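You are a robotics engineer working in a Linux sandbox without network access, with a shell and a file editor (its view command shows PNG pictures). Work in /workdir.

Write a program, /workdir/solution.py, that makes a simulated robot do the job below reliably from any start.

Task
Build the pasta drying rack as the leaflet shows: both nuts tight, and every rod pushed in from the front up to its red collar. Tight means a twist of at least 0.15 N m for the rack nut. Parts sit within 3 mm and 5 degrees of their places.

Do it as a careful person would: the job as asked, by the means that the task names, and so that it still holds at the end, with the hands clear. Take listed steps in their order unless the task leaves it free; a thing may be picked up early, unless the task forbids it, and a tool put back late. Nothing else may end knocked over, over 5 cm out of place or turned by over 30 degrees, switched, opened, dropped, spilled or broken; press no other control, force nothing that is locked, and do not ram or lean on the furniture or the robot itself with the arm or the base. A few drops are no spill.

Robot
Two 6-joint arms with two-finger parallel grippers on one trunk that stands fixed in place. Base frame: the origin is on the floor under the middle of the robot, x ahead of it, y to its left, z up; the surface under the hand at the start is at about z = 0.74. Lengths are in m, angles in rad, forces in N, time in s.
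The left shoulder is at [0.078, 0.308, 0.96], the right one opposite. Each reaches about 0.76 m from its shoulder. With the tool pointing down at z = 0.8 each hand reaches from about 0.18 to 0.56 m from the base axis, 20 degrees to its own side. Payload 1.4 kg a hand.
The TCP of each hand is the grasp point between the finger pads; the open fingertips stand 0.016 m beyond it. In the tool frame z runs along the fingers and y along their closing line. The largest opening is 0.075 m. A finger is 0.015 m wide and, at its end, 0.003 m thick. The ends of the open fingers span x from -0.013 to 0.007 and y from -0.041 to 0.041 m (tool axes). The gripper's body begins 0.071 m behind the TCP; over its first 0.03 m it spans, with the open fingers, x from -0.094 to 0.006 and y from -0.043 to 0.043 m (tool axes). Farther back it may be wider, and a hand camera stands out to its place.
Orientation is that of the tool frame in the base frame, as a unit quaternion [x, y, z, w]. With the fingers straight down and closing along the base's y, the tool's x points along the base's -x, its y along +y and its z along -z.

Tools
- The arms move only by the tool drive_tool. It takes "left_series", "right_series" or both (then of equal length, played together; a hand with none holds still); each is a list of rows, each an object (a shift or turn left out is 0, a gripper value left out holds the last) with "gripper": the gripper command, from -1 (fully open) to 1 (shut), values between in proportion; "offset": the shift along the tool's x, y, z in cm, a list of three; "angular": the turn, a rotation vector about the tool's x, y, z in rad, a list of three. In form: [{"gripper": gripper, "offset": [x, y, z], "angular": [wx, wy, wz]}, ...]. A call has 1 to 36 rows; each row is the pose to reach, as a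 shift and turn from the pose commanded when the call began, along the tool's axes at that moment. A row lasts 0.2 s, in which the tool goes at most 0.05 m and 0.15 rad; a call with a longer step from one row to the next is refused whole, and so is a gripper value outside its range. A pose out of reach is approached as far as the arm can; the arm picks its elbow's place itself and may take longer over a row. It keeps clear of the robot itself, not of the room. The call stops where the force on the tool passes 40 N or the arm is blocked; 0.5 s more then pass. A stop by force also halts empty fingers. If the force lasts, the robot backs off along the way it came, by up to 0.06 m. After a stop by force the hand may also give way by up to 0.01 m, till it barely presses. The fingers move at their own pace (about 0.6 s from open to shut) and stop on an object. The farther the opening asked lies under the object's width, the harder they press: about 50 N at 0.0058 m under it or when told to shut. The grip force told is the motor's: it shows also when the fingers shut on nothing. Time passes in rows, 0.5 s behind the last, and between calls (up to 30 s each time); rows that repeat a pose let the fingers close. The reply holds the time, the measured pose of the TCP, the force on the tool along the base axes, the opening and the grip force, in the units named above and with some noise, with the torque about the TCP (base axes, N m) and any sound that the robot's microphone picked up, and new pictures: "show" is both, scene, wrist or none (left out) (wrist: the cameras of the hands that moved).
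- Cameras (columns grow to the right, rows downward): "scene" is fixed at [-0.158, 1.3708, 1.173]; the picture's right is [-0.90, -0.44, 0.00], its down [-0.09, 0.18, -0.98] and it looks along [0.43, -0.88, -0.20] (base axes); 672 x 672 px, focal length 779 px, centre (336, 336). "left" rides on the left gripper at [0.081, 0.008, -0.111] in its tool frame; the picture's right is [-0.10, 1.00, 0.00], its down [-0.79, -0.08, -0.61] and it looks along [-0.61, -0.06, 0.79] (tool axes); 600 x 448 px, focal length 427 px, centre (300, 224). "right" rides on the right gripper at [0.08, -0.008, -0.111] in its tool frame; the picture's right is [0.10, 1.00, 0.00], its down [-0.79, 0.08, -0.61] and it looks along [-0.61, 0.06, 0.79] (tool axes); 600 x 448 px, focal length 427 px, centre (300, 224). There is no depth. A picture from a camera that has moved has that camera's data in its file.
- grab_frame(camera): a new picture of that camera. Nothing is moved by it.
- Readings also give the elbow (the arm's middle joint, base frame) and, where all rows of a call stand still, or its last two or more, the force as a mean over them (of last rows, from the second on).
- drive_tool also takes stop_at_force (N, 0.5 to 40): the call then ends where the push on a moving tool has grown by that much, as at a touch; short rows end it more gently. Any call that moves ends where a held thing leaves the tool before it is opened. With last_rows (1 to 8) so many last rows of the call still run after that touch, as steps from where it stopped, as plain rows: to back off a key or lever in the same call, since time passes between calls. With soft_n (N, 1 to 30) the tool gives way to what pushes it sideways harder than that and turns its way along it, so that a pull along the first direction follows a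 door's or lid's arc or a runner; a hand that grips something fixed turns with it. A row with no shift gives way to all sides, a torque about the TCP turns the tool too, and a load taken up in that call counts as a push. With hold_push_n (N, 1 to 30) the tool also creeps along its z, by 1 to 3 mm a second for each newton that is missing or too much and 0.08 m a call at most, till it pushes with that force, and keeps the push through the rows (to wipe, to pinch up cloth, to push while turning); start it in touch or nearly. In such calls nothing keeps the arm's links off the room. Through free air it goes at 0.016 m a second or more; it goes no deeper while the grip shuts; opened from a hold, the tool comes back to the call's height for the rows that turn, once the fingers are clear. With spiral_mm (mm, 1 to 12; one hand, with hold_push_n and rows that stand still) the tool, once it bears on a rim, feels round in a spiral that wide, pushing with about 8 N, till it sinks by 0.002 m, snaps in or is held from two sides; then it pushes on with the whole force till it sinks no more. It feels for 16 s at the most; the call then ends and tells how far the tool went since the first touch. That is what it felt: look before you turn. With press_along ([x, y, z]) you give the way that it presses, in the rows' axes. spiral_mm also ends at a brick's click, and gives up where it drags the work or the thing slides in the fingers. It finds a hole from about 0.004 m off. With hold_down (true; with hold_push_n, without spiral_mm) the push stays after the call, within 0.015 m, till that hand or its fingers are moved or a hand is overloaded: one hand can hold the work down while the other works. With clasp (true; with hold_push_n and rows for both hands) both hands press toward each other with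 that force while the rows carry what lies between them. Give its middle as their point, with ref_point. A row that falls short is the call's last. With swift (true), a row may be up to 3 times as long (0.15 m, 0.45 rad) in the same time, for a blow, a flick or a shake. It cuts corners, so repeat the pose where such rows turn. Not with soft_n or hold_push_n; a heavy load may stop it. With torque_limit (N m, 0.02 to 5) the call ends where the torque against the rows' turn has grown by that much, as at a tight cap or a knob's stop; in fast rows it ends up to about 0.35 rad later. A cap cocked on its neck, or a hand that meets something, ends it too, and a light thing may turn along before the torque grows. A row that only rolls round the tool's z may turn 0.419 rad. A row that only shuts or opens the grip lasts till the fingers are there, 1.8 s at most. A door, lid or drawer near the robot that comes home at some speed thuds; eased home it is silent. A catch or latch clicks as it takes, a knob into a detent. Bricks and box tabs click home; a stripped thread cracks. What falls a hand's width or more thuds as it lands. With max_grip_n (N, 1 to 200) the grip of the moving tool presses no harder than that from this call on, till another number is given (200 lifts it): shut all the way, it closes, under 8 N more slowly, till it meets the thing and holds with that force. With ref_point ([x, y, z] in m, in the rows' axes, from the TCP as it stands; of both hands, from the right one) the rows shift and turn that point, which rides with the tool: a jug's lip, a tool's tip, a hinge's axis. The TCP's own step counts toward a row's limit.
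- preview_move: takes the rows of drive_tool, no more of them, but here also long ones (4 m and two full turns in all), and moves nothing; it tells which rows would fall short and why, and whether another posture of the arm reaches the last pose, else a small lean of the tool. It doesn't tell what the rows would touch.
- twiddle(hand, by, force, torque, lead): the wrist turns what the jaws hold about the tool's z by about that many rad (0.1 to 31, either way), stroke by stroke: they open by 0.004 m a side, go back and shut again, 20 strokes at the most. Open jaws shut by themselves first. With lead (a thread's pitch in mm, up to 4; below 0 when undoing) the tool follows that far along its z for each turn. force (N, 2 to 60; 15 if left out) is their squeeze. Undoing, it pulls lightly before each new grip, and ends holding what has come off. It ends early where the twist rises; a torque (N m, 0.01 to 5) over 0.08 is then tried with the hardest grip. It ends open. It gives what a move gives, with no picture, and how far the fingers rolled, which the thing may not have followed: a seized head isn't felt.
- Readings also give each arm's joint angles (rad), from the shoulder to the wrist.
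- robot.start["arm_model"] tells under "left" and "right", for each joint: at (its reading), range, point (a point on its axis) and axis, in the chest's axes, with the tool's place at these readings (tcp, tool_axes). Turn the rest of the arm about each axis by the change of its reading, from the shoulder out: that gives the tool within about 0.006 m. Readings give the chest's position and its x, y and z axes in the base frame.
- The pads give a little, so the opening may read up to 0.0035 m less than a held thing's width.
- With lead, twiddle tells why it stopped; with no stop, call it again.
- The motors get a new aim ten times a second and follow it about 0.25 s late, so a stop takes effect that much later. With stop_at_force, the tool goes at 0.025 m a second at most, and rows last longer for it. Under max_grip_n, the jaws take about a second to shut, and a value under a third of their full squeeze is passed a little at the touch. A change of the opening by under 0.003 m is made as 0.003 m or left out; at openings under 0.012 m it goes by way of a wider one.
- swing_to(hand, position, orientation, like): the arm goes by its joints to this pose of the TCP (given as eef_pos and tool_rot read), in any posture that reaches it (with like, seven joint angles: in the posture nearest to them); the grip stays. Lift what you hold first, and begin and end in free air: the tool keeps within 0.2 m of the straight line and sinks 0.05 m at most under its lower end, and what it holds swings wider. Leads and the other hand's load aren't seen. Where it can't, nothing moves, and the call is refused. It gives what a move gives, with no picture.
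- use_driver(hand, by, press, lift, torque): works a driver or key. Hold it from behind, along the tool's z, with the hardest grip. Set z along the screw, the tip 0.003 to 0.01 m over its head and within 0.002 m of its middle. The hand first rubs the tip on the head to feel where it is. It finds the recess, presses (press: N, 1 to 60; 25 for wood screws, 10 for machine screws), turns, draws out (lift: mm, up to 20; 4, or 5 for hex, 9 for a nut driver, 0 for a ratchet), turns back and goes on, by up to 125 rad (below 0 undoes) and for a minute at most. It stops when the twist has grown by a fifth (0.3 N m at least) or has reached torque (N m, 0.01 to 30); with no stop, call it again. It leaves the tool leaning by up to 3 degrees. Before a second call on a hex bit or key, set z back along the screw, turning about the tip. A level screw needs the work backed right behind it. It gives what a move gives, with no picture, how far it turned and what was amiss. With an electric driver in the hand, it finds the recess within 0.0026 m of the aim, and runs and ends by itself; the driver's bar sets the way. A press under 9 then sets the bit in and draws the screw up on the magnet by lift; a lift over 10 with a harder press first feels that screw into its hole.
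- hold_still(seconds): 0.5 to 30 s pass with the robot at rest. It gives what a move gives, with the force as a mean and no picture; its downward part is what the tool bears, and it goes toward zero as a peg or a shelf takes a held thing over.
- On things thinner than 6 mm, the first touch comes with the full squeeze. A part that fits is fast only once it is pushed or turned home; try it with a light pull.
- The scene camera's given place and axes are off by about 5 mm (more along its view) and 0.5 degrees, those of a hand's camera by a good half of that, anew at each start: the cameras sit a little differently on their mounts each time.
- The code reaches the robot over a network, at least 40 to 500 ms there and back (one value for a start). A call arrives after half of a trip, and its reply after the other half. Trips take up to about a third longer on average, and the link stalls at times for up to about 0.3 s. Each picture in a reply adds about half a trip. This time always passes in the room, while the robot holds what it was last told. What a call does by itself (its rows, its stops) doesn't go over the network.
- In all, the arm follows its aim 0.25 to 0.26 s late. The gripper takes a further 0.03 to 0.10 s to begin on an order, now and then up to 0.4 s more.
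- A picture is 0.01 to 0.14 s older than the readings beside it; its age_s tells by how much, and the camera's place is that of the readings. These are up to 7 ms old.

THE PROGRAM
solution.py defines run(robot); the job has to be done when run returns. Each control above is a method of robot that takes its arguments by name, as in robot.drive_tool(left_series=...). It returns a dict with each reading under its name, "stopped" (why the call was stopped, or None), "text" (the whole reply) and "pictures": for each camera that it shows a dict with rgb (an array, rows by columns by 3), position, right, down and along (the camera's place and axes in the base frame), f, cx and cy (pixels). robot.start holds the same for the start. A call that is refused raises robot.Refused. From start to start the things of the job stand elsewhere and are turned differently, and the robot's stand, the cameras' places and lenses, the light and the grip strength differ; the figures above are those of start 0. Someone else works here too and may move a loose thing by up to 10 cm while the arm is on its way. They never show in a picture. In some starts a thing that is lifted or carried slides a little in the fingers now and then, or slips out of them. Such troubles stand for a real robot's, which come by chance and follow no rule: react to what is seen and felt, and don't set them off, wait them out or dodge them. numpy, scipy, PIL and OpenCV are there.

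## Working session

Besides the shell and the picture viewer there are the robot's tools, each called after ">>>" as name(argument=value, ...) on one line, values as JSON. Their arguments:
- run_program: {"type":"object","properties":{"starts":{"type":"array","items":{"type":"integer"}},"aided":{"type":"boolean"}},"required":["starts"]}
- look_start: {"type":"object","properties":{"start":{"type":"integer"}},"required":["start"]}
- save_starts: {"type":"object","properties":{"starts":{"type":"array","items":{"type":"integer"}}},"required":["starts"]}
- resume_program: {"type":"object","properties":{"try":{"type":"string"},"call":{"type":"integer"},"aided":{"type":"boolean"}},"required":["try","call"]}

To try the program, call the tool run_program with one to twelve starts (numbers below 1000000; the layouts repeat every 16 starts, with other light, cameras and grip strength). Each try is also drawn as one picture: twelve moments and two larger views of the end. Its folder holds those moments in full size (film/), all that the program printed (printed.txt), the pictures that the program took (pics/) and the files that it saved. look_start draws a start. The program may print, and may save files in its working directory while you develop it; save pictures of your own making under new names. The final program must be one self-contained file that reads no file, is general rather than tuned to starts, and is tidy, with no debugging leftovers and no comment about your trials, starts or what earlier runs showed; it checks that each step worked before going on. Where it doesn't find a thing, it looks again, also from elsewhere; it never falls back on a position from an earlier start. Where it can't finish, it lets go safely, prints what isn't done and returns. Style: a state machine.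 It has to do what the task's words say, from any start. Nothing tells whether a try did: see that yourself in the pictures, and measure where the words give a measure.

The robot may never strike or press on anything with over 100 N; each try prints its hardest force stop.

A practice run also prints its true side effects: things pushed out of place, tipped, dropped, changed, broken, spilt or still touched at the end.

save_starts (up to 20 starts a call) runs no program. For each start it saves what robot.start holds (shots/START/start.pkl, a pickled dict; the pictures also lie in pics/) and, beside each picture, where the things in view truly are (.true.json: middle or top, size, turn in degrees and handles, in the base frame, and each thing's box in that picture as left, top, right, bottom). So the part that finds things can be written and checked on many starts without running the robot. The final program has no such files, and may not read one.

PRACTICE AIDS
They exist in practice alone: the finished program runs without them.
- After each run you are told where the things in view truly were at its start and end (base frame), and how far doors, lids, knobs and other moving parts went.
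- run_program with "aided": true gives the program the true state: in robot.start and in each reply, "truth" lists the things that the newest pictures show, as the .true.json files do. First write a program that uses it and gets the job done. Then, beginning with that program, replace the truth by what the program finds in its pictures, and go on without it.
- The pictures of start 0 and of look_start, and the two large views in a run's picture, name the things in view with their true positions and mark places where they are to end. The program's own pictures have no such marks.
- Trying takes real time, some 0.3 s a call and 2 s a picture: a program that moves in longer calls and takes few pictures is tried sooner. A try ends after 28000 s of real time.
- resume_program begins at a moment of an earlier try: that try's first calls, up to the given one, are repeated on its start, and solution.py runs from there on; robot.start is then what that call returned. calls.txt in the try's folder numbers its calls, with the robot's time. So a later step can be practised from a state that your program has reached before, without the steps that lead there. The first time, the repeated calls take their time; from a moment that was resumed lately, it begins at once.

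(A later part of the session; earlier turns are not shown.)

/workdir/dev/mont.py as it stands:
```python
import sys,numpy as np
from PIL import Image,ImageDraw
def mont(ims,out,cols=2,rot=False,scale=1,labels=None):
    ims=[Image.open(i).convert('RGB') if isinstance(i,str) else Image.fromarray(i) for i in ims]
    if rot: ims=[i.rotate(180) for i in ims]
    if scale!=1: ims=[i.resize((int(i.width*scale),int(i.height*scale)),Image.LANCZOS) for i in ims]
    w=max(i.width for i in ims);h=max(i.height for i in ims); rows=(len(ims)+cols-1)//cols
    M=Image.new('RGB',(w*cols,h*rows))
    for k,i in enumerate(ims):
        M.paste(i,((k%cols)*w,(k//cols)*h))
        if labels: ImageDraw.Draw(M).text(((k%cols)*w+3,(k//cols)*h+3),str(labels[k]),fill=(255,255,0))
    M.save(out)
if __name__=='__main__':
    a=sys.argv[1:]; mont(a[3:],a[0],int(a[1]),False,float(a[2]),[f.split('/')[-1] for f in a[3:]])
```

>>> run_program(starts=[144,145,146,147,148,149,151,154,156,157,158,159], aided=false)

```text
start 144: the program ran to its end; ended at 2724 s after 1201 calls; force stops 0; side effects: none; picture: runs/040_start144/film.png
truly, at the start (base frame, m): rack base middle [0.381, -0.014, 0.754], turned 89.0 degrees; rack post middle [0.501, 0.163, 0.87], turned -69.0 degrees; rack post middle [0.567, -0.005, 0.87], turned -69.0 degrees; rack beam middle [0.259, 0.018, 0.752], turned -95.0 degrees; drying rod middle [0.492, 0.373, 0.759], turned -105.0 degrees; drying rod middle [0.483, 0.339, 0.759], turned -105.0 degrees; drying rod middle [0.475, 0.308, 0.759], turned -105.0 degrees; drying rod middle [0.466, 0.276, 0.759], turned -105.0 degrees; drying rod middle [0.433, -0.31, 0.759], turned -105.0 degrees; drying rod middle [0.425, -0.342, 0.759], turned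 -105.0 degrees; drying rod middle [0.416, -0.374, 0.759], turned -105.0 degrees; drying rod middle [0.407, -0.406, 0.759], turned -105.0 degrees; drying rod middle [0.398, -0.439, 0.759], turned -105.0 degrees; rack nut middle [0.253, 0.316, 0.75], turned -93.0 degrees; rod cradle middle [0.479, 0.324, 0.75], turned -105.0 degrees; rod cradle middle [0.416, -0.374, 0.75], turned -105.0 degrees
truly, at the end (base frame, m): rack base middle [0.381, -0.014, 0.754], turned 89.0 degrees; rack post middle [0.384, 0.172, 0.872], turned -2.0 degrees; rack post middle [0.379, -0.2, 0.872], turned -2.0 degrees; rack beam middle [0.382, -0.014, 0.97], turned -91.0 degrees; drying rod middle [0.384, 0.138, 0.97], turned -91.0 degrees; drying rod middle [0.383, 0.1, 0.97], turned -91.0 degrees; drying rod middle [0.383, 0.062, 0.97], turned -91.0 degrees; drying rod middle [0.382, 0.024, 0.97], turned -91.0 degrees; drying rod middle [0.382, -0.014, 0.97], turned -91.0 degrees; drying rod middle [0.381, -0.052, 0.97], turned -91.0 degrees; drying rod middle [0.381, -0.09, 0.97], turned -91.0 degrees; drying rod middle [0.381, -0.128, 0.97], turned -91.0 degrees; drying rod middle [0.38, -0.166, 0.97], turned -91.0 degrees; rack nut middle [0.384, 0.172, 0.992], turned -176.0 degrees; rack nut middle [0.379, -0.199, 0.992], turned -147.0 degrees; rod cradle middle [0.415, -0.377, 0.75], turned -105.0 degrees
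NUT: the nut does not go into its place
NUT: the nut has shifted in the hand
The rack is built.

start 145: the program ran to its end; ended at 2694 s after 1146 calls; force stops 0; side effects: none; picture: runs/040_start145/film.png
truly, at the start (base frame, m): rack base middle [0.381, 0.093, 0.754], turned -89.0 degrees; rack post middle [0.512, 0.266, 0.87], turned -83.0 degrees; rack post middle [0.533, 0.087, 0.87], turned -83.0 degrees; rack beam middle [0.247, 0.085, 0.752], turned -86.0 degrees; drying rod middle [0.349, 0.527, 0.759], turned -61.0 degrees; drying rod middle [0.366, 0.497, 0.759], turned -61.0 degrees; drying rod middle [0.382, 0.468, 0.759], turned -61.0 degrees; drying rod middle [0.398, 0.439, 0.759], turned -61.0 degrees; drying rod middle [0.428, -0.209, 0.759], turned -101.0 degrees; drying rod middle [0.421, -0.241, 0.759], turned -101.0 degrees; drying rod middle [0.415, -0.274, 0.759], turned -101.0 degrees; drying rod middle [0.408, -0.306, 0.759], turned -101.0 degrees; drying rod middle [0.402, -0.34, 0.759], turned -101.0 degrees; rack nut middle [0.214, 0.418, 0.75], turned 84.0 degrees; rack nut middle [0.211, -0.165, 0.75], turned -74.0 degrees; rod cradle middle [0.415, -0.274, 0.75], turned -101.0 degrees
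truly, at the end (base frame, m): rack base middle [0.381, 0.093, 0.754], turned -89.0 degrees; rack post middle [0.377, 0.279, 0.872], turned -90.0 degrees; rack post middle [0.386, -0.093, 0.872], turned 180.0 degrees; rack beam middle [0.382, 0.094, 0.97], turned 91.0 degrees; drying rod middle [0.378, 0.246, 0.97], turned -89.0 degrees; drying rod middle [0.379, 0.208, 0.97], turned -89.0 degrees; drying rod middle [0.38, 0.17, 0.97], turned -89.0 degrees; drying rod middle [0.381, 0.132, 0.97], turned -89.0 degrees; drying rod middle [0.382, 0.094, 0.97], turned -89.0 degrees; drying rod middle [0.382, 0.056, 0.97], turned -89.0 degrees; drying rod middle [0.383, 0.018, 0.97], turned -89.0 degrees; drying rod middle [0.384, -0.02, 0.97], turned -89.0 degrees; drying rod middle [0.385, -0.058, 0.97], turned -89.0 degrees; rack nut middle [0.377, 0.279, 0.992], turned 96.0 degrees; rod cradle middle [0.373, 0.485, 0.75], turned -61.0 degrees; rod cradle middle [0.417, -0.276, 0.75], turned -101.0 degrees
The rack is built.

start 146: the program ran to its end; ended at 2416 s after 1090 calls; force stops 0; side effects: none; picture: runs/040_start146/film.png
truly, at the start (base frame, m): rack base middle [0.447, 0.044, 0.754], turned -91.0 degrees; rack post middle [0.579, 0.178, 0.87], turned -96.0 degrees; rack post middle [0.56, -0.001, 0.87], turned -96.0 degrees; rack beam middle [0.286, 0.026, 0.752], turned -94.0 degrees; drying rod middle [0.472, 0.473, 0.759], turned -98.0 degrees; drying rod middle [0.467, 0.439, 0.759], turned -98.0 degrees; drying rod middle [0.462, 0.406, 0.759], turned -98.0 degrees; drying rod middle [0.458, 0.373, 0.759], turned -98.0 degrees; drying rod middle [0.503, -0.241, 0.759], turned -87.0 degrees; drying rod middle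 [0.505, -0.274, 0.759], turned -87.0 degrees; drying rod middle [0.506, -0.307, 0.759], turned -87.0 degrees; drying rod middle [0.508, -0.34, 0.759], turned -87.0 degrees; drying rod middle [0.51, -0.375, 0.759], turned -87.0 degrees; rack nut middle [0.326, 0.309, 0.75], turned -125.0 degrees; rack nut middle [0.341, -0.247, 0.75], turned -88.0 degrees; post rest middle [0.569, 0.088, 0.753], turned -96.0 degrees
truly, at the end (base frame, m): rack base middle [0.447, 0.043, 0.754], turned -91.0 degrees; rack post middle [0.451, 0.229, 0.872], turned -93.0 degrees; rack post middle [0.444, -0.143, 0.872], turned -3.0 degrees; rack beam middle [0.448, 0.044, 0.97], turned -91.0 degrees; drying rod middle [0.45, 0.196, 0.969], turned -91.0 degrees; drying rod middle [0.45, 0.158, 0.969], turned -91.0 degrees; drying rod middle [0.449, 0.12, 0.969], turned -91.0 degrees; drying rod middle [0.448, 0.082, 0.97], turned -91.0 degrees; drying rod middle [0.448, 0.044, 0.969], turned -91.0 degrees; drying rod middle [0.447, 0.006, 0.969], turned -91.0 degrees; drying rod middle [0.447, -0.032, 0.969], turned -91.0 degrees; drying rod middle [0.446, -0.07, 0.969], turned -91.0 degrees; drying rod middle [0.446, -0.108, 0.969], turned -91.0 degrees; rack nut middle [0.451, 0.229, 0.992], turned 177.0 degrees; rack nut middle [0.444, -0.143, 0.992], turned -95.0 degrees; rod cradle middle [0.467, 0.421, 0.75], turned -99.0 degrees
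The rack is built.

start 147: the program ran to its end; ended at 2721 s after 1248 calls; force stops 0; side effects: none; picture: runs/040_start147/film.png
truly, at the start (base frame, m): rack base middle [0.475, 0.031, 0.754], turned -89.0 degrees; rack post middle [0.674, 0.164, 0.87], turned -108.0 degrees; rack post middle [0.62, -0.007, 0.87], turned -108.0 degrees; rack beam middle [0.368, 0.031, 0.752], turned -85.0 degrees; drying rod middle [0.548, 0.418, 0.759], turned -90.0 degrees; drying rod middle [0.548, 0.384, 0.759], turned -90.0 degrees; drying rod middle [0.548, 0.351, 0.759], turned -90.0 degrees; drying rod middle [0.548, 0.318, 0.759], turned -90.0 degrees; drying rod middle [0.487, -0.255, 0.759], turned -82.0 degrees; drying rod middle [0.492, -0.288, 0.759], turned -82.0 degrees; drying rod middle [0.496, -0.321, 0.759], turned -82.0 degrees; drying rod middle [0.501, -0.353, 0.759], turned -82.0 degrees; drying rod middle [0.505, -0.387, 0.759], turned -82.0 degrees; rack nut middle [0.329, 0.3, 0.75], turned -79.0 degrees; rack nut middle [0.313, -0.265, 0.75], turned -97.0 degrees; rod cradle middle [0.496, -0.321, 0.75], turned -82.0 degrees
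truly, at the end (base frame, m): rack base middle [0.475, 0.031, 0.754], turned -89.0 degrees; rack post middle [0.473, 0.217, 0.872], turned -91.0 degrees; rack post middle [0.478, -0.155, 0.872], turned 179.0 degrees; rack beam middle [0.476, 0.031, 0.97], turned 91.0 degrees; drying rod middle [0.474, 0.183, 0.97], turned -89.0 degrees; drying rod middle [0.474, 0.145, 0.97], turned -89.0 degrees; drying rod middle [0.475, 0.107, 0.97], turned -89.0 degrees; drying rod middle [0.475, 0.069, 0.97], turned -89.0 degrees; drying rod middle [0.475, 0.031, 0.97], turned -89.0 degrees; drying rod middle [0.476, -0.007, 0.97], turned -89.0 degrees; drying rod middle [0.476, -0.045, 0.97], turned -89.0 degrees; drying rod middle [0.477, -0.083, 0.97], turned -89.0 degrees; drying rod middle [0.477, -0.121, 0.97], turned -89.0 degrees; rack nut middle [0.473, 0.217, 0.992], turned -134.0 degrees; rack nut middle [0.478, -0.155, 0.992], turned 158.0 degrees; rod cradle middle [0.496, -0.322, 0.75], turned -82.0 degrees
BEAM: the beam has shifted in the hand
BEAM: the beam did not stay in its place
NUT: the nut is not where it was
The rack is built.

start 148: the program ran to its end; ended at 2410 s after 1061 calls; force stops 0; side effects: none; picture: runs/040_start148/film.png
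truly, at the start (base frame, m): rack base middle [0.47, 0.021, 0.754], turned -85.0 degrees; rack post middle [0.682, 0.083, 0.87], turned -113.0 degrees; rack post middle [0.611, -0.083, 0.87], turned -113.0 degrees; rack beam middle [0.323, 0.028, 0.752], turned 95.0 degrees; drying rod middle [0.522, 0.4, 0.759], turned -94.0 degrees; drying rod middle [0.52, 0.366, 0.759], turned -94.0 degrees; drying rod middle [0.518, 0.333, 0.759], turned -94.0 degrees; drying rod middle [0.515, 0.3, 0.759], turned -94.0 degrees; drying rod middle [0.474, -0.314, 0.759], turned -91.0 degrees; drying rod middle [0.474, -0.347, 0.759], turned -91.0 degrees; drying rod middle [0.473, -0.38, 0.759], turned -91.0 degrees; drying rod middle [0.472, -0.413, 0.759], turned -91.0 degrees; drying rod middle [0.471, -0.447, 0.759], turned -91.0 degrees; rack nut middle [0.344, 0.312, 0.75], turned -88.0 degrees; rack nut middle [0.389, -0.234, 0.75], turned 46.0 degrees; rod cradle middle [0.473, -0.381, 0.75], turned -91.0 degrees
truly, at the end (base frame, m): rack base middle [0.47, 0.021, 0.754], turned -85.0 degrees; rack post middle [0.453, 0.206, 0.872], turned -87.0 degrees; rack post middle [0.486, -0.164, 0.872], turned -177.0 degrees; rack beam middle [0.47, 0.021, 0.97], turned -85.0 degrees; drying rod middle [0.456, 0.172, 0.969], turned -85.0 degrees; drying rod middle [0.46, 0.134, 0.97], turned -85.0 degrees; drying rod middle [0.463, 0.097, 0.97], turned -85.0 degrees; drying rod middle [0.467, 0.059, 0.97], turned -85.0 degrees; drying rod middle [0.47, 0.021, 0.969], turned -85.0 degrees; drying rod middle [0.474, -0.017, 0.97], turned -85.0 degrees; drying rod middle [0.477, -0.055, 0.97], turned -85.0 degrees; drying rod middle [0.48, -0.092, 0.97], turned -85.0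 degrees; drying rod middle [0.484, -0.13, 0.97], turned -85.0 degrees; rack nut middle [0.453, 0.206, 0.992], turned -87.0 degrees; rack nut middle [0.486, -0.164, 0.992], turned 79.0 degrees; rod cradle middle [0.474, -0.38, 0.75], turned -92.0 degrees
The rack is built.

start 149: the program ran to its end; ended at 2257 s after 1149 calls; force stops 0; side effects: none; picture: runs/040_start149/film.png
truly, at the start (base frame, m): rack base middle [0.368, 0.14, 0.754], turned -90.0 degrees; rack post middle [0.587, 0.223, 0.87], turned -107.0 degrees; rack post middle [0.534, 0.051, 0.87], turned -107.0 degrees; rack beam middle [0.243, 0.123, 0.752], turned -100.0 degrees; drying rod middle [0.369, 0.548, 0.759], turned -79.0 degrees; drying rod middle [0.376, 0.514, 0.759], turned -79.0 degrees; drying rod middle [0.382, 0.482, 0.759], turned -79.0 degrees; drying rod middle [0.388, 0.449, 0.759], turned -79.0 degrees; drying rod middle [0.439, -0.142, 0.759], turned -106.0 degrees; drying rod middle [0.43, -0.173, 0.759], turned -106.0 degrees; drying rod middle [0.421, -0.205, 0.759], turned -106.0 degrees; drying rod middle [0.413, -0.237, 0.759], turned -106.0 degrees; drying rod middle [0.403, -0.27, 0.759], turned -106.0 degrees; rack nut middle [0.198, 0.451, 0.75], turned -92.0 degrees; rack nut middle [0.251, -0.18, 0.75], turned -77.0 degrees; rod cradle middle [0.421, -0.206, 0.75], turned -106.0 degrees
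truly, at the end (base frame, m): rack base middle [0.392, 0.141, 0.754], turned -94.0 degrees; rack post middle [0.403, 0.327, 0.872], turned -95.0 degrees; rack post middle [0.38, -0.044, 0.872], turned 175.0 degrees; rack beam middle [0.392, 0.141, 0.97], turned -93.0 degrees; drying rod middle [0.401, 0.293, 0.97], turned -93.0 degrees; drying rod middle [0.398, 0.255, 0.97], turned -93.0 degrees; drying rod middle [0.396, 0.217, 0.97], turned -93.0 degrees; drying rod middle [0.394, 0.18, 0.97], turned -93.0 degrees; drying rod middle [0.392, 0.141, 0.97], turned -93.0 degrees; drying rod middle [0.39, 0.103, 0.97], turned -93.0 degrees; drying rod middle [0.387, 0.066, 0.97], turned -93.0 degrees; drying rod middle [0.385, 0.028, 0.97], turned -93.0 degrees; drying rod middle [0.383, -0.01, 0.97], turned -93.0 degrees; rack nut middle [0.403, 0.327, 0.992], turned -72.0 degrees; rack nut middle [0.38, -0.044, 0.992], turned -112.0 degrees; rod cradle middle [0.382, 0.498, 0.75], turned -80.0 degrees
The rack is built.

start 151: the program ran to its end; ended at 2194 s after 1090 calls; force stops 0; side effects: none; picture: runs/040_start151/film.png
truly, at the start (base frame, m): rack base middle [0.377, -0.053, 0.754], turned -101.0 degrees; rack post middle [0.52, 0.04, 0.87], turned -90.0 degrees; rack post middle [0.52, -0.14, 0.87], turned -90.0 degrees; rack beam middle [0.607, -0.143, 0.752], turned -83.0 degrees; drying rod middle [0.427, 0.342, 0.759], turned -82.0 degrees; drying rod middle [0.432, 0.308, 0.759], turned -82.0 degrees; drying rod middle [0.437, 0.275, 0.759], turned -82.0 degrees; drying rod middle [0.442, 0.242, 0.759], turned -82.0 degrees; drying rod middle [0.395, -0.351, 0.759], turned -91.0 degrees; drying rod middle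 [0.395, -0.384, 0.759], turned -91.0 degrees; drying rod middle [0.394, -0.417, 0.759], turned -91.0 degrees; drying rod middle [0.393, -0.45, 0.759], turned -91.0 degrees; drying rod middle [0.393, -0.484, 0.759], turned -91.0 degrees; rack nut middle [0.23, 0.258, 0.75], turned -68.0 degrees; rack nut middle [0.218, -0.356, 0.75], turned -121.0 degrees; rod cradle middle [0.394, -0.417, 0.75], turned -91.0 degrees
truly, at the end (base frame, m): rack base middle [0.377, -0.053, 0.754], turned -101.0 degrees; rack post middle [0.412, 0.13, 0.872], turned -103.0 degrees; rack post middle [0.341, -0.235, 0.872], turned -13.0 degrees; rack beam middle [0.376, -0.052, 0.97], turned 79.0 degrees; drying rod middle [0.405, 0.097, 0.97], turned -101.0 degrees; drying rod middle [0.398, 0.059, 0.97], turned -101.0 degrees; drying rod middle [0.39, 0.022, 0.97], turned -101.0 degrees; drying rod middle [0.383, -0.015, 0.97], turned -101.0 degrees; drying rod middle [0.376, -0.052, 0.97], turned -101.0 degrees; drying rod middle [0.369, -0.09, 0.97], turned -101.0 degrees; drying rod middle [0.362, -0.127, 0.97], turned -101.0 degrees; drying rod middle [0.355, -0.164, 0.97], turned -101.0 degrees; drying rod middle [0.347, -0.202, 0.97], turned -101.0 degrees; rack nut middle [0.412, 0.13, 0.992], turned 2.0 degrees; rack nut middle [0.341, -0.235, 0.992], turned -149.0 degrees; rod cradle middle [0.396, -0.42, 0.75], turned -90.0 degrees
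NUT: the nut has shifted in the hand
The rack is built.

start 154: the program ran to its end; ended at 2451 s after 1130 calls; force stops 0; side effects: none; picture: runs/040_start154/film.png
truly, at the start (base frame, m): rack base middle [0.474, 0.03, 0.754], turned -89.0 degrees; rack post middle [0.643, 0.094, 0.87], turned -100.0 degrees; rack post middle [0.611, -0.084, 0.87], turned -100.0 degrees; rack beam middle [0.373, -0.021, 0.752], turned -91.0 degrees; drying rod middle [0.532, 0.418, 0.759], turned -89.0 degrees; drying rod middle [0.533, 0.384, 0.759], turned -89.0 degrees; drying rod middle [0.534, 0.351, 0.759], turned -89.0 degrees; drying rod middle [0.534, 0.318, 0.759], turned -89.0 degrees; drying rod middle [0.584, -0.284, 0.759], turned -101.0 degrees; drying rod middle [0.578, -0.316, 0.759], turned -101.0 degrees; drying rod middle [0.571, -0.349, 0.759], turned -101.0 degrees; drying rod middle [0.565, -0.381, 0.759], turned -101.0 degrees; drying rod middle [0.559, -0.415, 0.759], turned -101.0 degrees; rack nut middle [0.375, 0.22, 0.75], turned 28.0 degrees; rack nut middle [0.375, -0.291, 0.75], turned 158.0 degrees; rod cradle middle [0.571, -0.35, 0.75], turned -101.0 degrees
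truly, at the end (base frame, m): rack base middle [0.474, 0.03, 0.754], turned -89.0 degrees; rack post middle [0.47, 0.216, 0.872], turned -90.0 degrees; rack post middle [0.479, -0.156, 0.872], turned -90.0 degrees; rack beam middle [0.475, 0.029, 0.97], turned -89.0 degrees; drying rod middle [0.471, 0.181, 0.97], turned -89.0 degrees; drying rod middle [0.472, 0.143, 0.97], turned -89.0 degrees; drying rod middle [0.473, 0.105, 0.97], turned -89.0 degrees; drying rod middle [0.474, 0.067, 0.97], turned -89.0 degrees; drying rod middle [0.475, 0.029, 0.97], turned -89.0 degrees; drying rod middle [0.475, -0.009, 0.97], turned -89.0 degrees; drying rod middle [0.476, -0.047, 0.97], turned -89.0 degrees; drying rod middle [0.477, -0.085, 0.97], turned -89.0 degrees; drying rod middle [0.478, -0.123, 0.97], turned -89.0 degrees; rack nut middle [0.47, 0.216, 0.992], turned 32.0 degrees; rack nut middle [0.479, -0.156, 0.992], turned 68.0 degrees; rod cradle middle [0.535, 0.367, 0.75], turned -90.0 degrees
The rack is built.

start 156: the program ran to its end; ended at 2426 s after 1134 calls; force stops 0; side effects: none; picture: runs/040_start156/film.png
truly, at the start (base frame, m): rack base middle [0.383, 0.125, 0.754], turned 91.0 degrees; rack post middle [0.561, 0.122, 0.87], turned -109.0 degrees; rack post middle [0.502, -0.048, 0.87], turned -109.0 degrees; rack beam middle [0.239, 0.098, 0.752], turned -91.0 degrees; drying rod middle [0.426, 0.494, 0.759], turned -96.0 degrees; drying rod middle [0.423, 0.46, 0.759], turned -96.0 degrees; drying rod middle [0.419, 0.427, 0.759], turned -96.0 degrees; drying rod middle [0.416, 0.395, 0.759], turned -96.0 degrees; drying rod middle [0.43, -0.169, 0.759], turned -100.0 degrees; drying rod middle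 [0.424, -0.201, 0.759], turned -100.0 degrees; drying rod middle [0.418, -0.234, 0.759], turned -100.0 degrees; drying rod middle [0.412, -0.266, 0.759], turned -100.0 degrees; drying rod middle [0.406, -0.3, 0.759], turned -100.0 degrees; rack nut middle [0.26, 0.415, 0.75], turned -112.0 degrees; rod cradle middle [0.418, -0.234, 0.75], turned -100.0 degrees; post rest middle [0.531, 0.037, 0.753], turned -109.0 degrees
truly, at the end (base frame, m): rack base middle [0.384, 0.102, 0.754], turned 91.0 degrees; rack post middle [0.381, 0.288, 0.872], turned -91.0 degrees; rack post middle [0.386, -0.084, 0.872], turned -1.0 degrees; rack beam middle [0.384, 0.103, 0.97], turned 91.0 degrees; drying rod middle [0.382, 0.255, 0.97], turned -89.0 degrees; drying rod middle [0.382, 0.216, 0.97], turned -89.0 degrees; drying rod middle [0.383, 0.178, 0.97], turned -89.0 degrees; drying rod middle [0.384, 0.14, 0.97], turned -89.0 degrees; drying rod middle [0.384, 0.102, 0.97], turned -89.0 degrees; drying rod middle [0.385, 0.064, 0.97], turned -89.0 degrees; drying rod middle [0.385, 0.027, 0.97], turned -89.0 degrees; drying rod middle [0.386, -0.011, 0.97], turned -89.0 degrees; drying rod middle [0.386, -0.049, 0.97], turned -89.0 degrees; rack nut middle [0.381, 0.288, 0.992], turned 176.0 degrees; rack nut middle [0.386, -0.084, 0.992], turned -33.0 degrees; rod cradle middle [0.427, 0.443, 0.75], turned -96.0 degrees
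The rack is built.

start 157: the program ran to its end; ended at 2394 s after 1070 calls; force stops 0; side effects: none; picture: runs/040_start157/film.png
truly, at the start (base frame, m): rack base middle [0.373, 0.001, 0.754], turned -87.0 degrees; rack post middle [0.55, 0.02, 0.87], turned -92.0 degrees; rack post middle [0.542, -0.16, 0.87], turned -92.0 degrees; rack beam middle [0.229, 0.007, 0.752], turned -90.0 degrees; drying rod middle [0.431, 0.431, 0.759], turned -108.0 degrees; drying rod middle [0.421, 0.399, 0.759], turned -108.0 degrees; drying rod middle [0.41, 0.367, 0.759], turned -108.0 degrees; drying rod middle [0.4, 0.336, 0.759], turned -108.0 degrees; drying rod middle [0.394, -0.281, 0.759], turned -91.0 degrees; drying rod middle [0.394, -0.314, 0.759], turned -91.0 degrees; drying rod middle [0.393, -0.347, 0.759], turned -91.0 degrees; drying rod middle [0.393, -0.38, 0.759], turned -91.0 degrees; drying rod middle [0.392, -0.414, 0.759], turned -91.0 degrees; rack nut middle [0.234, 0.292, 0.75], turned -71.0 degrees; rod cradle middle [0.393, -0.348, 0.75], turned -91.0 degrees; post rest middle [0.546, -0.07, 0.753], turned -92.0 degrees
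truly, at the end (base frame, m): rack base middle [0.373, 0.001, 0.754], turned -87.0 degrees; rack post middle [0.364, 0.186, 0.872], turned -179.0 degrees; rack post middle [0.383, -0.185, 0.872], turned -89.0 degrees; rack beam middle [0.373, 0.0, 0.97], turned -87.0 degrees; drying rod middle [0.366, 0.152, 0.969], turned -87.0 degrees; drying rod middle [0.368, 0.114, 0.969], turned -87.0 degrees; drying rod middle [0.37, 0.076, 0.97], turned -87.0 degrees; drying rod middle [0.371, 0.038, 0.97], turned -87.0 degrees; drying rod middle [0.373, 0.0, 0.97], turned -87.0 degrees; drying rod middle [0.375, -0.038, 0.97], turned -87.0 degrees; drying rod middle [0.377, -0.076, 0.97], turned -87.0 degrees; drying rod middle [0.379, -0.114, 0.97], turned -87.0 degrees; drying rod middle [0.381, -0.152, 0.97], turned -87.0 degrees; rack nut middle [0.364, 0.186, 0.992], turned 2.0 degrees; rack nut middle [0.383, -0.185, 0.992], turned -158.0 degrees; rod cradle middle [0.417, 0.384, 0.75], turned -108.0 degrees
The rack is built.

start 158: the program ran to its end; ended at 2645 s after 1470 calls; force stops 0; side effects: none; picture: runs/040_start158/film.png
truly, at the start (base frame, m): rack base middle [0.498, 0.167, 0.754], turned -91.0 degrees; rack post middle [0.649, 0.161, 0.87], turned -96.0 degrees; rack post middle [0.631, -0.018, 0.87], turned -96.0 degrees; rack beam middle [0.337, 0.121, 0.752], turned -97.0 degrees; drying rod middle [0.541, 0.564, 0.759], turned -82.0 degrees; drying rod middle [0.545, 0.53, 0.759], turned -82.0 degrees; drying rod middle [0.55, 0.497, 0.759], turned -82.0 degrees; drying rod middle [0.554, 0.464, 0.759], turned -82.0 degrees; drying rod middle [0.574, -0.164, 0.759], turned -111.0 degrees; drying rod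 middle [0.562, -0.195, 0.759], turned -111.0 degrees; drying rod middle [0.55, -0.226, 0.759], turned -111.0 degrees; drying rod middle [0.538, -0.256, 0.759], turned -111.0 degrees; drying rod middle [0.526, -0.288, 0.759], turned -111.0 degrees; rack nut middle [0.386, 0.42, 0.75], turned -89.0 degrees; rack nut middle [0.41, -0.14, 0.75], turned -98.0 degrees; rod cradle middle [0.55, -0.226, 0.75], turned -111.0 degrees
truly, at the end (base frame, m): rack base middle [0.499, 0.134, 0.754], turned -92.0 degrees; rack post middle [0.505, 0.32, 0.872], turned -93.0 degrees; rack post middle [0.494, -0.051, 0.872], turned -93.0 degrees; rack beam middle [0.499, 0.135, 0.97], turned 88.0 degrees; drying rod middle [0.503, 0.287, 0.97], turned -92.0 degrees; drying rod middle [0.502, 0.249, 0.97], turned -92.0 degrees; drying rod middle [0.501, 0.211, 0.97], turned -92.0 degrees; drying rod middle [0.5, 0.173, 0.97], turned -92.0 degrees; drying rod middle [0.499, 0.135, 0.97], turned -92.0 degrees; drying rod middle [0.498, 0.097, 0.97], turned -92.0 degrees; drying rod middle [0.497, 0.059, 0.97], turned -91.0 degrees; drying rod middle [0.496, 0.021, 0.97], turned -92.0 degrees; drying rod middle [0.495, -0.017, 0.97], turned -92.0 degrees; rack nut middle [0.505, 0.32, 0.992], turned -160.0 degrees; rod cradle middle [0.548, 0.508, 0.75], turned -82.0 degrees
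NUT: the nut has shifted in the hand
NUT: the nut has shifted in the hand
NUT: the nut does not go into its place
The rack is built.

start 159: the program ran to its end; ended at 2547 s after 1145 calls; force stops 0; side effects: none; picture: runs/040_start159/film.png
truly, at the start (base frame, m): rack base middle [0.508, -0.013, 0.754], turned -89.0 degrees; rack post middle [0.616, 0.11, 0.87], turned -89.0 degrees; rack post middle [0.619, -0.07, 0.87], turned -89.0 degrees; rack beam middle [0.356, -0.005, 0.752], turned -95.0 degrees; drying rod middle [0.575, 0.41, 0.759], turned -104.0 degrees; drying rod middle [0.567, 0.377, 0.759], turned -104.0 degrees; drying rod middle [0.558, 0.345, 0.759], turned -104.0 degrees; drying rod middle [0.55, 0.313, 0.759], turned -104.0 degrees; drying rod middle [0.578, -0.313, 0.759], turned -100.0 degrees; drying rod middle [0.573, -0.346, 0.759], turned -100.0 degrees; drying rod middle [0.567, -0.378, 0.759], turned -100.0 degrees; drying rod middle [0.561, -0.411, 0.759], turned -100.0 degrees; drying rod middle [0.555, -0.445, 0.759], turned -100.0 degrees; rack nut middle [0.373, 0.258, 0.75], turned -109.0 degrees; rack nut middle [0.353, -0.294, 0.75], turned -152.0 degrees; rod cradle middle [0.563, 0.362, 0.75], turned -104.0 degrees
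truly, at the end (base frame, m): rack base middle [0.508, -0.013, 0.754], turned -89.0 degrees; rack post middle [0.504, 0.173, 0.872], turned -91.0 degrees; rack post middle [0.512, -0.199, 0.872], turned -91.0 degrees; rack beam middle [0.508, -0.014, 0.97], turned 91.0 degrees; drying rod middle [0.505, 0.138, 0.97], turned -89.0 degrees; drying rod middle [0.505, 0.1, 0.97], turned -89.0 degrees; drying rod middle [0.506, 0.062, 0.97], turned -89.0 degrees; drying rod middle [0.507, 0.024, 0.97], turned -89.0 degrees; drying rod middle [0.508, -0.014, 0.97], turned -89.0 degrees; drying rod middle [0.509, -0.052, 0.97], turned -89.0 degrees; drying rod middle [0.51, -0.09, 0.97], turned -89.0 degrees; drying rod middle [0.51, -0.128, 0.97], turned -89.0 degrees; drying rod middle [0.511, -0.166, 0.97], turned -89.0 degrees; rack nut middle [0.504, 0.173, 0.992], turned -112.0 degrees; rack nut middle [0.512, -0.199, 0.992], turned 115.0 degrees; rod cradle middle [0.566, -0.381, 0.75], turned -99.0 degrees
NUT: the nut has shifted in the hand
The rack is built.
```

```bash
cd /workdir; cat /tmp/t2.py; python3 /tmp/t2.py runs/040_* 2>&1 | tail -14; grep -n -B14 "SETBACK BEAM" runs/040_start147/dbg.txt | cut -c1-220
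```

```text
exec(open('/workdir/dev/lj.py').read())
import glob,re,os
for run in sys.argv[1:]:
    calls=sorted(int(os.path.basename(f)[1:-4]) for f in glob.glob('runs/%s/c*.job'%run))
    out=[]; first=None
    for c in calls[1:]:
        try: job=load(run,c)
        except Exception as e: print(e); continue
        m=(job.arms[0].errors[:2]+job.arms[1].errors[:2])/2
        out.append('%d:%s'%(c,mm(m).round().astype(int).tolist()))
    print(run,' '.join(out))
runs/040_start144 
runs/040_start145 
runs/040_start146 
runs/040_start147 
runs/040_start148 
runs/040_start149 
runs/040_start151 
runs/040_start154 
runs/040_start156 
runs/040_start157 
runs/040_start158 
runs/040_start159 
148-  pic 49 c244 scene jump [ 0.  -0.  -0.1] [-0. -0. -0.] 0.2s base:46/48/48 beam:50/51/59 rest:89/89/89 post:2/2/2,93/94/95 nut:23/26/26,24/27/27
149-doubts [1.9 1.6]
150-watch left off 0.0 rise 22 0
151-  pic 50 c246 left jump [ 0.  -0.1  0.6] [ 0.02 -0.02 -0.06] 0.1s beam:69/72/72 rest:41/44/44 post:18/18/18
152-doubts [1.5 1.3]
153-watch left off -23.66 rise 10 0
154-  pic 51 c248 left jump [ 0.  -0.   0.1] [-0.02 -0.07  0.06] 0.1s beam:71/73/73 rest:1/1/1 post:25/25/25
155-doubts [1.3 1.1]
156-watch left off 16.34 rise 10 0
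157-  pic 52 c250 left jump [0.7 0.  0. ] [-0.01 -0.1  -0.06] 0.2s base:16/20/20 beam:8/8/8 post:44/48/52,23/24/24 nut:21/25/25
158-  pic 53 c251 left jump [ 0.1 -0.  -0. ] [-0.    0.   -0.02] 0.4s base:15/19/19 beam:8/8/8 post:44/48/52,22/23/24 nut:21/25/25
159-  pic 54 c252 scene jump [-0.  -0.  -0.1] [-0. -0. -0.] 0.2s base:48/56/56 beam:24/26/26 rest:89/89/89 post:55/55/71,80/81/83 nut:23/26/26,24/27/27
160-  pic 55 c253 right jump [0. 0. 0.] [ 0.01 -0.    0.03] 0.2s beam:33/38/38 post:1/1/1
161-recovered beam [-0.9 38.3 -0.3] [ 0.11 -0.24  0.23] (87, 100, 105) from (65, 72, 72)
162:!!!!! SETBACK BEAM the beam has shifted in the hand call 253
--
184-   feed left 36.9 force 0.0 [-0.2  0.  -0.2]
185-   feed left 30.9 force 2.5 [-0.2 -0.4  3.4]
186-   feed left 29.6 force 2.5 [-0.2  0.3  4.8]
187-   feed left 22.8 force 5.0 [-0.4  0.8  7.6]
188-   feed left 18.9 force 5.0 [1. 1. 8.]
189-   feed left 18.0 force 5.0 [-2.3 -2.3 10.2]
190-   feed left 6.7 force 7.5 [-0.3  0.1 11.3]
191-   feed left 1.2 force 7.5 [-0.7  0.3 12.8]
192-   feed left 0.1 force 7.5 [-0.5  1.2 11.8]
193-lowered beam [0. 0. 0.] left 0.1 4.4
194-  pic 67 c298 left jump [ 0.1 -0.  -0. ] [ 0.    0.   -0.02] 1.1s base:9/19/19 beam:0/54/62 post:29/29/34,14/14/15 nut:22/25/25
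195-  pic 68 c299 right jump [-0.  -0.1 -0.4] [-0.07  0.06 -0.02] 0.6s beam:5/44/57 rest:0/1/1 post:10/10/10
196-  pic 69 c300 scene jump [-0.  0.  0.] [ 0. -0.  0.] 0.2s base:46/56/56 beam:1/59/80 rest:89/89/89 post:21/29/65,78/79/80 nut:22/26/26,24/27/27
197-released beam [(0, 54, 62), (5, 44, 57), (1, 59, 80)] [-0.1  0.1  0.2] [ 0.02  0.02 -0.  ]
198:!!!!! SETBACK BEAM the beam did not stay in its place call 300
```

```bash
cd /workdir; sed -n 160,250p runs/040_start147/dbg.txt | cut -c1-200; python3 dev/mont.py /tmp/m.png 3 1 runs/040_start147/fit/05[2-4].jpg runs/040_start147/fit/06[7-9].jpg; grep -h recovered runs/040_*/dbg.txt
```

```text
  pic 55 c253 right jump [0. 0. 0.] [ 0.01 -0.    0.03] 0.2s beam:33/38/38 post:1/1/1
recovered beam [-0.9 38.3 -0.3] [ 0.11 -0.24  0.23] (87, 100, 105) from (65, 72, 72)
!!!!! SETBACK BEAM the beam has shifted in the hand call 253
===== RECOVER call 253 t 470.4
  pic 56 c258 right jump [-0.1  0.1  0.1] [ 0.03 -0.01  0.05] 0.3s beam:40/40/40 post:1/1/1
  pic 57 c259 scene jump [-0.  0. -0.] [-0. -0. -0.] 0.2s base:46/48/48 beam:43/59/68 rest:89/89/89 post:2/2/2,92/93/95 nut:23/26/26,24/27/27
===== BEAM call 259 t 484.6
  pic 58 c261 right jump [-0.1  0.1 -0. ] [0.01 0.   0.04] 0.3s beam:39/40/40 post:7/7/8
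  pic 59 c262 scene jump [-0.  0.  0.] [ 0. -0.  0.] 0.2s base:46/48/48 beam:40/53/58 rest:89/89/89 post:1/2/2,91/93/95 nut:23/26/26,24/27/27
doubts [1.7 2. ]
watch left off 0.0 rise 10 0
  pic 60 c264 left jump [-0.  -0.1  0.1] [-0.03 -0.01 -0.03] 0.1s beam:47/61/61 post:16/16/16
doubts [1.5 1.5]
watch left off 1.37 rise 22 0
  pic 61 c266 left jump [-0.  -0.   0.3] [-0.02  0.01  0.01] 0.1s beam:55/81/81 rest:41/41/41 post:30/31/31
  pic 62 c267 left jump [ 0. -0. -0.] [-0.  0.  0.] 0.2s beam:56/82/82 rest:41/41/41 post:30/31/31
  pic 63 c268 scene jump [-0.  0.  0.] [ 0. -0.  0.] 0.2s base:48/56/56 beam:25/38/43 rest:89/89/89 post:60/60/77,93/94/95 nut:23/26/26,24/27/27
  pic 64 c269 right jump [-0.1  0.2 -0.2] [-0.02  0.02  0.03] 0.1s beam:36/40/40 post:7/7/8
doubts [1.2 1.3]
watch left off 16.37 rise 10 0
  pic 65 c271 left jump [ 0.4 -0.1  0.2] [-0.02 -0.12 -0.04] 0.8s base:15/20/20 beam:0/6/8 rest:1/1/1 post:42/44/52,23/23/24 nut:22/25/25
  pic 66 c279 left jump [ 0.1 -0.   0. ] [ 0.   -0.01 -0.02] 0.3s base:14/20/20 beam:0/7/8 rest:1/1/1 post:44/46/52,23/23/24 nut:22/25/25
line up beam 0.6
   feed left 37.0 force 0.0 [-1.  -1.6  1.5]
   feed left 36.9 force 0.0 [-0.2  0.  -0.2]
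   feed left 30.9 force 2.5 [-0.2 -0.4  3.4]
   feed left 29.6 force 2.5 [-0.2  0.3  4.8]
   feed left 22.8 force 5.0 [-0.4  0.8  7.6]
   feed left 18.9 force 5.0 [1. 1. 8.]
   feed left 18.0 force 5.0 [-2.3 -2.3 10.2]
   feed left 6.7 force 7.5 [-0.3  0.1 11.3]
   feed left 1.2 force 7.5 [-0.7  0.3 12.8]
   feed left 0.1 force 7.5 [-0.5  1.2 11.8]
lowered beam [0. 0. 0.] left 0.1 4.4
  pic 67 c298 left jump [ 0.1 -0.  -0. ] [ 0.    0.   -0.02] 1.1s base:9/19/19 beam:0/54/62 post:29/29/34,14/14/15 nut:22/25/25
  pic 68 c299 right jump [-0.  -0.1 -0.4] [-0.07  0.06 -0.02] 0.6s beam:5/44/57 rest:0/1/1 post:10/10/10
  pic 69 c300 scene jump [-0.  0.  0.] [ 0. -0.  0.] 0.2s base:46/56/56 beam:1/59/80 rest:89/89/89 post:21/29/65,78/79/80 nut:22/26/26,24/27/27
released beam [(0, 54, 62), (5, 44, 57), (1, 59, 80)] [-0.1  0.1  0.2] [ 0.02  0.02 -0.  ]
!!!!! SETBACK BEAM the beam did not stay in its place call 300
===== RECOVER call 300 t 539.5
  pic 70 c306 scene jump [-0.  0.  0.] [ 0. -0.  0.] 0.2s base:46/48/48 rest:89/89/89 post:0/1/1,92/94/95 nut:0/23/26,24/27/27
===== SEARCH call 306 t 562.2
  pic 71 c307 scene jump [-0.  0.  0.] [ 0. -0. -0.] 0.2s base:46/48/48 rest:89/89/89 post:0/1/1,91/93/95 nut:0/23/26,24/27/27
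watch right off 0.0 rise 50 0.05
  pic 72 c309 right jump [0.  0.2 0. ] [0.02 0.   0.09] 0.1s base:52/52/52 rest:36/36/36 post:10/10/10,13/13/14 nut:22/26/26
sticks [(0.46, [357.6, -52.7, 765.8], [-0.11, -0.99, 0.0]), (0.37, [357.0, -9.3, 780.0], [-0.11, -0.99, -0.03]), (0.35, [366.8, 75.2, 769.1], [-0.03, -1.0, -0.08])]
watch left off 25.0 rise 35 0
  pic 73 c312 left jump [-0.   0.2  0.2] [ 0.02 -0.08  0.03] 0.1s base:37/37/37 rest:39/39/39 post:65/65/80 nut:0/27/27
watch left off 0.0 rise 22 0
  pic 74 c314 left jump [-0.2 -0.   0. ] [-0.03  0.13 -0.04] 0.2s rest:77/77/77 post:21/21/21,50/51/57
watch left off 0.0 rise 35 0
  pic 75 c316 left jump [-0.2  0.   0.1] [0.02 0.   0.  ] 0.1s base:39/39/39 rest:77/77/77 post:68/68/83
sticks [(0.71, [363.2, -78.3, 755.8], [0.11, 0.99, -0.0]), (0.71, [362.8, -77.6, 755.7], [-0.11, -0.99, -0.0]), (0.66, [360.1, -65.7, 759.4], [-0.1, -0.99, 0.02])]
admit beam [483.2  31.5 972.1] [-0.01  1.    0.02] (11, 368, 392)
watch left off 12.5 rise 65 0.05
  pic 76 c318 left jump [ 0.1 -0.1  0. ] [-0.06 -0.07 -0.04] 0.1s base:40/40/40 rest:4/5/5 post:53/53/53 nut:21/22/22
sticks [(0.81, [363.1, -73.4, 755.9], [-0.11, -0.99, -0.0]), (0.8, [360.8, -71.4, 756.2], [-0.09, -1.0, -0.0]), (0.79, [359.7, -53.1, 765.6], [-0.1, -1.0, -0.0])]
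watch right off -12.5 rise 50 0
  pic 77 c321 right jump [-0.2  0.3  0.3] [0.08 0.01 0.12] 0.1s base:34/34/34 rest:13/13/13 post:25/26/31 nut:0/16/16
watch right off 0.0 rise 35 0
  pic 78 c323 right jump [-0.3 -0.  -0.2] [-0.02  0.04  0.04] 0.2s base:22/22/22 rest:32/32/32 post:18/18/18,15/17/18 nut:24/28/28
watch right off -25.0 rise 65 0
  pic 79 c325 right jump [ 0.3  0.3 -0.1] [ 0.14 -0.12  0.02] 0.1s base:17/17/17 post:6/6/6
sticks [(1.08, [359.7, -61.7, 761.0], [0.1, 0.99, -0.03]), (1.08, [360.2, -61.7, 759.8], [-0.1, -1.0, 0.02]), (1.03, [360.2, -75.4, 759.9], [0.08, 1.0, 0.03])]
admit beam [361.  -65.4 751.5] [0.1 1.  0. ] (448, 457, 465)
admit beam [357.4 -64.2 762.6] [0.1 1.  0. ] (348, 627, 686)
admit beam [361.3 -65.1 751. ] [0.1 1.  0. ] (413, 575, 588)
admit beam [360.5 -66.4 753.2] [ 0.11  0.99 -0.03] (284, 431, 441)
admit beam [361.  -65.4 751.5] [-0.1 -1.  -0. ] (448, 457, 465)
admit beam [361.9 -66.7 750.3] [-0.1  -1.    0.01] (283, 436, 442)
admit beam [361.3 -65.1 751. ] [-0.1 -1.  -0. ] (413, 575, 588)
admit beam [357.4 -64.2 762.6] [-0.1 -1.  -0. ] (351, 629, 686)
admit beam [360.9 -66.6 751.4] [0.1 1.  0. ] (446, 457, 462)
admit beam [356.6 -72.3 762.5] [0.1 1.  0. ] (334, 619, 681)
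admit beam [361. -68. 751.] [0.09 1.   0.  ] (412, 579, 589)
admit beam [361.2 -72.  749.4] [0.1  1.   0.01] (266, 424, 434)
admit beam [483.2  31.4 972. ] [-0.01  1.    0.03] (11, 369, 394)
found beam [361.  -65.5 751.5] [0.1 1.  0. ]
===== BEAM call 325 t 630.3
hand-over options 52 5 151 [2.06, 3.19, 2.96, 3.53, 2.06]
hand-over options 42 8 33 [2.72, 5.63, 5.17, 3.8, 1.97, 3.97, 4.61, 6.44]
hand-over options 52 7 151 [3.46, 0.64, 1.98, 2.1, 4.56, 0.41, 5.92]
hand-over options 60 8 33 [2.47, 2.51, 0.9, 3.05, 2.02, 1.86, 2.29, 5.21]
pick beam right cost 0.74 [40.  0.  8.] 15.0
  pic 80 c329 right jump [-0.1 -0.7 -0.1] [-0.02  0.01  0.03] 0.2s base:5/5/5 beam:60/60/67
confirm beam (60, 60, 67)
  pic 81 c331 right jump [ 0. -0.  0.] [ 0.01 -0.01 -0.01] 0.1s base:1/1/1 beam:58/58/66
confirm beam (58, 58, 66)
grasp beam right width 29.9 miss [-1.   0.2  0.8]
  pic 82 c338 right jump [-0.3 -0.3 -0.3] [-0.07  0.1  -0.  ] 0.3s base:13/14/14 beam:32/32/36
  pic 83 c340 right jump [ 0.  -0.   0.1] [-0.07 -0.05  0.04] 0.2s base:26/26/26 beam:25/27/36 rest:61/61/61 post:9/9/9,3/4/6 nut:22/26/26
recovered post [-0.3  4.   0.3] [2.21 0.17 0.16] (66, 69, 107) from (58, 63, 103)
recovered nut [ 0.4  3.4 -0.6] [13.12 -2.36  0.06] (30, 33, 35) from (23, 32, 35)
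recovered nut [-2.9 -0.7  2.9] [-0.3   1.6  -0.01] (23, 30, 33) from (18, 35, 35)
recovered nut [-3.2  0.8  2.2] [ 1.16 10.8  -0.02] (25, 27, 30) from (20, 26, 26)
recovered nut [-1.5  0.4  2. ] [-0.09 -0.52  0.03] (24, 28, 31) from (19, 25, 28)
recovered rod [ 5.7  0.1 -0.3] [0.01 0.27 0.06] (81, 91, 122) from (69, 77, 115)
recovered rod [2.7 0.6 3.2] [ 0.01 -1.74  0.36] (56, 66, 80) from (36, 65, 72)
recovered rod [1.1 0.5 2.5] [ 0.03 -1.52  0.34] (47, 59, 76) from (40, 56, 60)
recovered rod [ 6.1 -0.   0.2] [ 0.01 -0.03  0.01] (99, 114, 140) from (78, 96, 124)
recovered rod [ 4.6  0.2 -0.4] [0.03 0.11 0.04] (104, 129, 156) from (87, 104, 138)
recovered post [-1.3  2.2  1.3] [1.28 0.48 0.33] (73, 74, 98) from (64, 64, 93)
recovered post [-1.2 -1.   0.9] [0.8  0.44 0.08] (84, 90, 101) from (63, 82, 95)
recovered nut [-0.  -0.2 -0.1] [-1.07  0.59 -0.01] (22, 26, 29) from (18, 26, 29)
recovered rod [ 5.2 -0.   0.2] [ 0.    0.   -0.02] (123, 127, 161) from (93, 106, 150)
recovered beam [-0.9 38.3 -0.3] [ 0.11 -0.24  0.23] (87, 100, 105) from (65, 72, 72)
recovered beam [ 0.7 -0.9 -0.5] [0.34 0.28 0.34] (149, 169, 171) from (128, 145, 158)
recovered rod [ 0.9 -0.2 -0.7] [ 0.    0.28 -0.07] (116, 135, 172) from (85, 130, 169)
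recovered rod [ 4.9 -0.3  0.2] [ 0.    0.06 -0.02] (118, 129, 150) from (99, 113, 139)
recovered nut [ 0.4 -0.1 -1.5] [-2.4   6.94 -0.04] (23, 28, 39) from (18, 26, 32)
recovered nut [-1.6 -0.6 -0.5] [-3.14  8.89 -0.01] (13, 15, 18) from (8, 14, 17)
recovered rod [ 0.  -0.3  2. ] [-0.   -1.4  -0.21] (113, 123, 151) from (77, 106, 156)
recovered rod [0.2 0.6 0. ] [ 0.   -0.   -1.14] (53, 60, 60) from (23, 51, 62)
recovered post [-0.3  0.2 -4.1] [ 0.13  0.12 -0.04] (77, 85, 107) from (66, 74, 100)
recovered rod [ 4.1 -0.   0.2] [-0.04  0.01 -0.03] (86, 97, 135) from (73, 81, 119)
recovered rod [ 5.4 -0.   0.5] [-0.   -0.1  -0.02] (86, 92, 124) from (76, 82, 116)
recovered rod [3.9 0.3 0.9] [-0.02 -0.17  0.09] (93, 101, 122) from (79, 88, 114)
recovered rod [3.5 0.4 1.4] [ 0.02 -0.24  0.11] (110, 130, 152) from (93, 113, 141)
recovered rod [5.  0.3 1. ] [-0.02 -0.2   0.08] (98, 115, 152) from (85, 101, 136)
recovered rod [5.8 0.2 0.4] [-0.   -0.1  -0.02] (42, 46, 72) from (33, 47, 74)
recovered rod [4.2 0.4 0.8] [ 0.03 -0.11  0.09] (89, 92, 107) from (70, 75, 97)
recovered rod [3.1 0.4 0.9] [ 0.02 -0.08  0.05] (98, 111, 140) from (83, 101, 131)
recovered rod [4.9 0.3 0.5] [ 0.01 -0.03  0.01] (81, 92, 125) from (72, 85, 120)
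recovered beam [ 0.5  1.6 -0.2] [ 0.19 -0.15  0.31] (131, 144, 144) from (119, 142, 144)
recovered nut [-1.3 -1.3 -0.4] [-5.74  5.51 -0.08] (25, 32, 34) from (18, 26, 28)
recovered nut [-1.3 -2.5 -0.1] [-7.78  4.54 -0.07] (17, 19, 21) from (9, 16, 19)
recovered nut [-0.2 -0.1 -0.1] [-0.61  1.09  0.01] (24, 27, 30) from (19, 24, 27)
recovered nut [-1.1 -1.8 -0.5] [-8.    4.96 -0.04] (15, 17, 20) from (9, 16, 19)
recovered rod [1.2 0.1 0.5] [0.01 0.02 0.01] (117, 131, 175) from (106, 124, 168)
```

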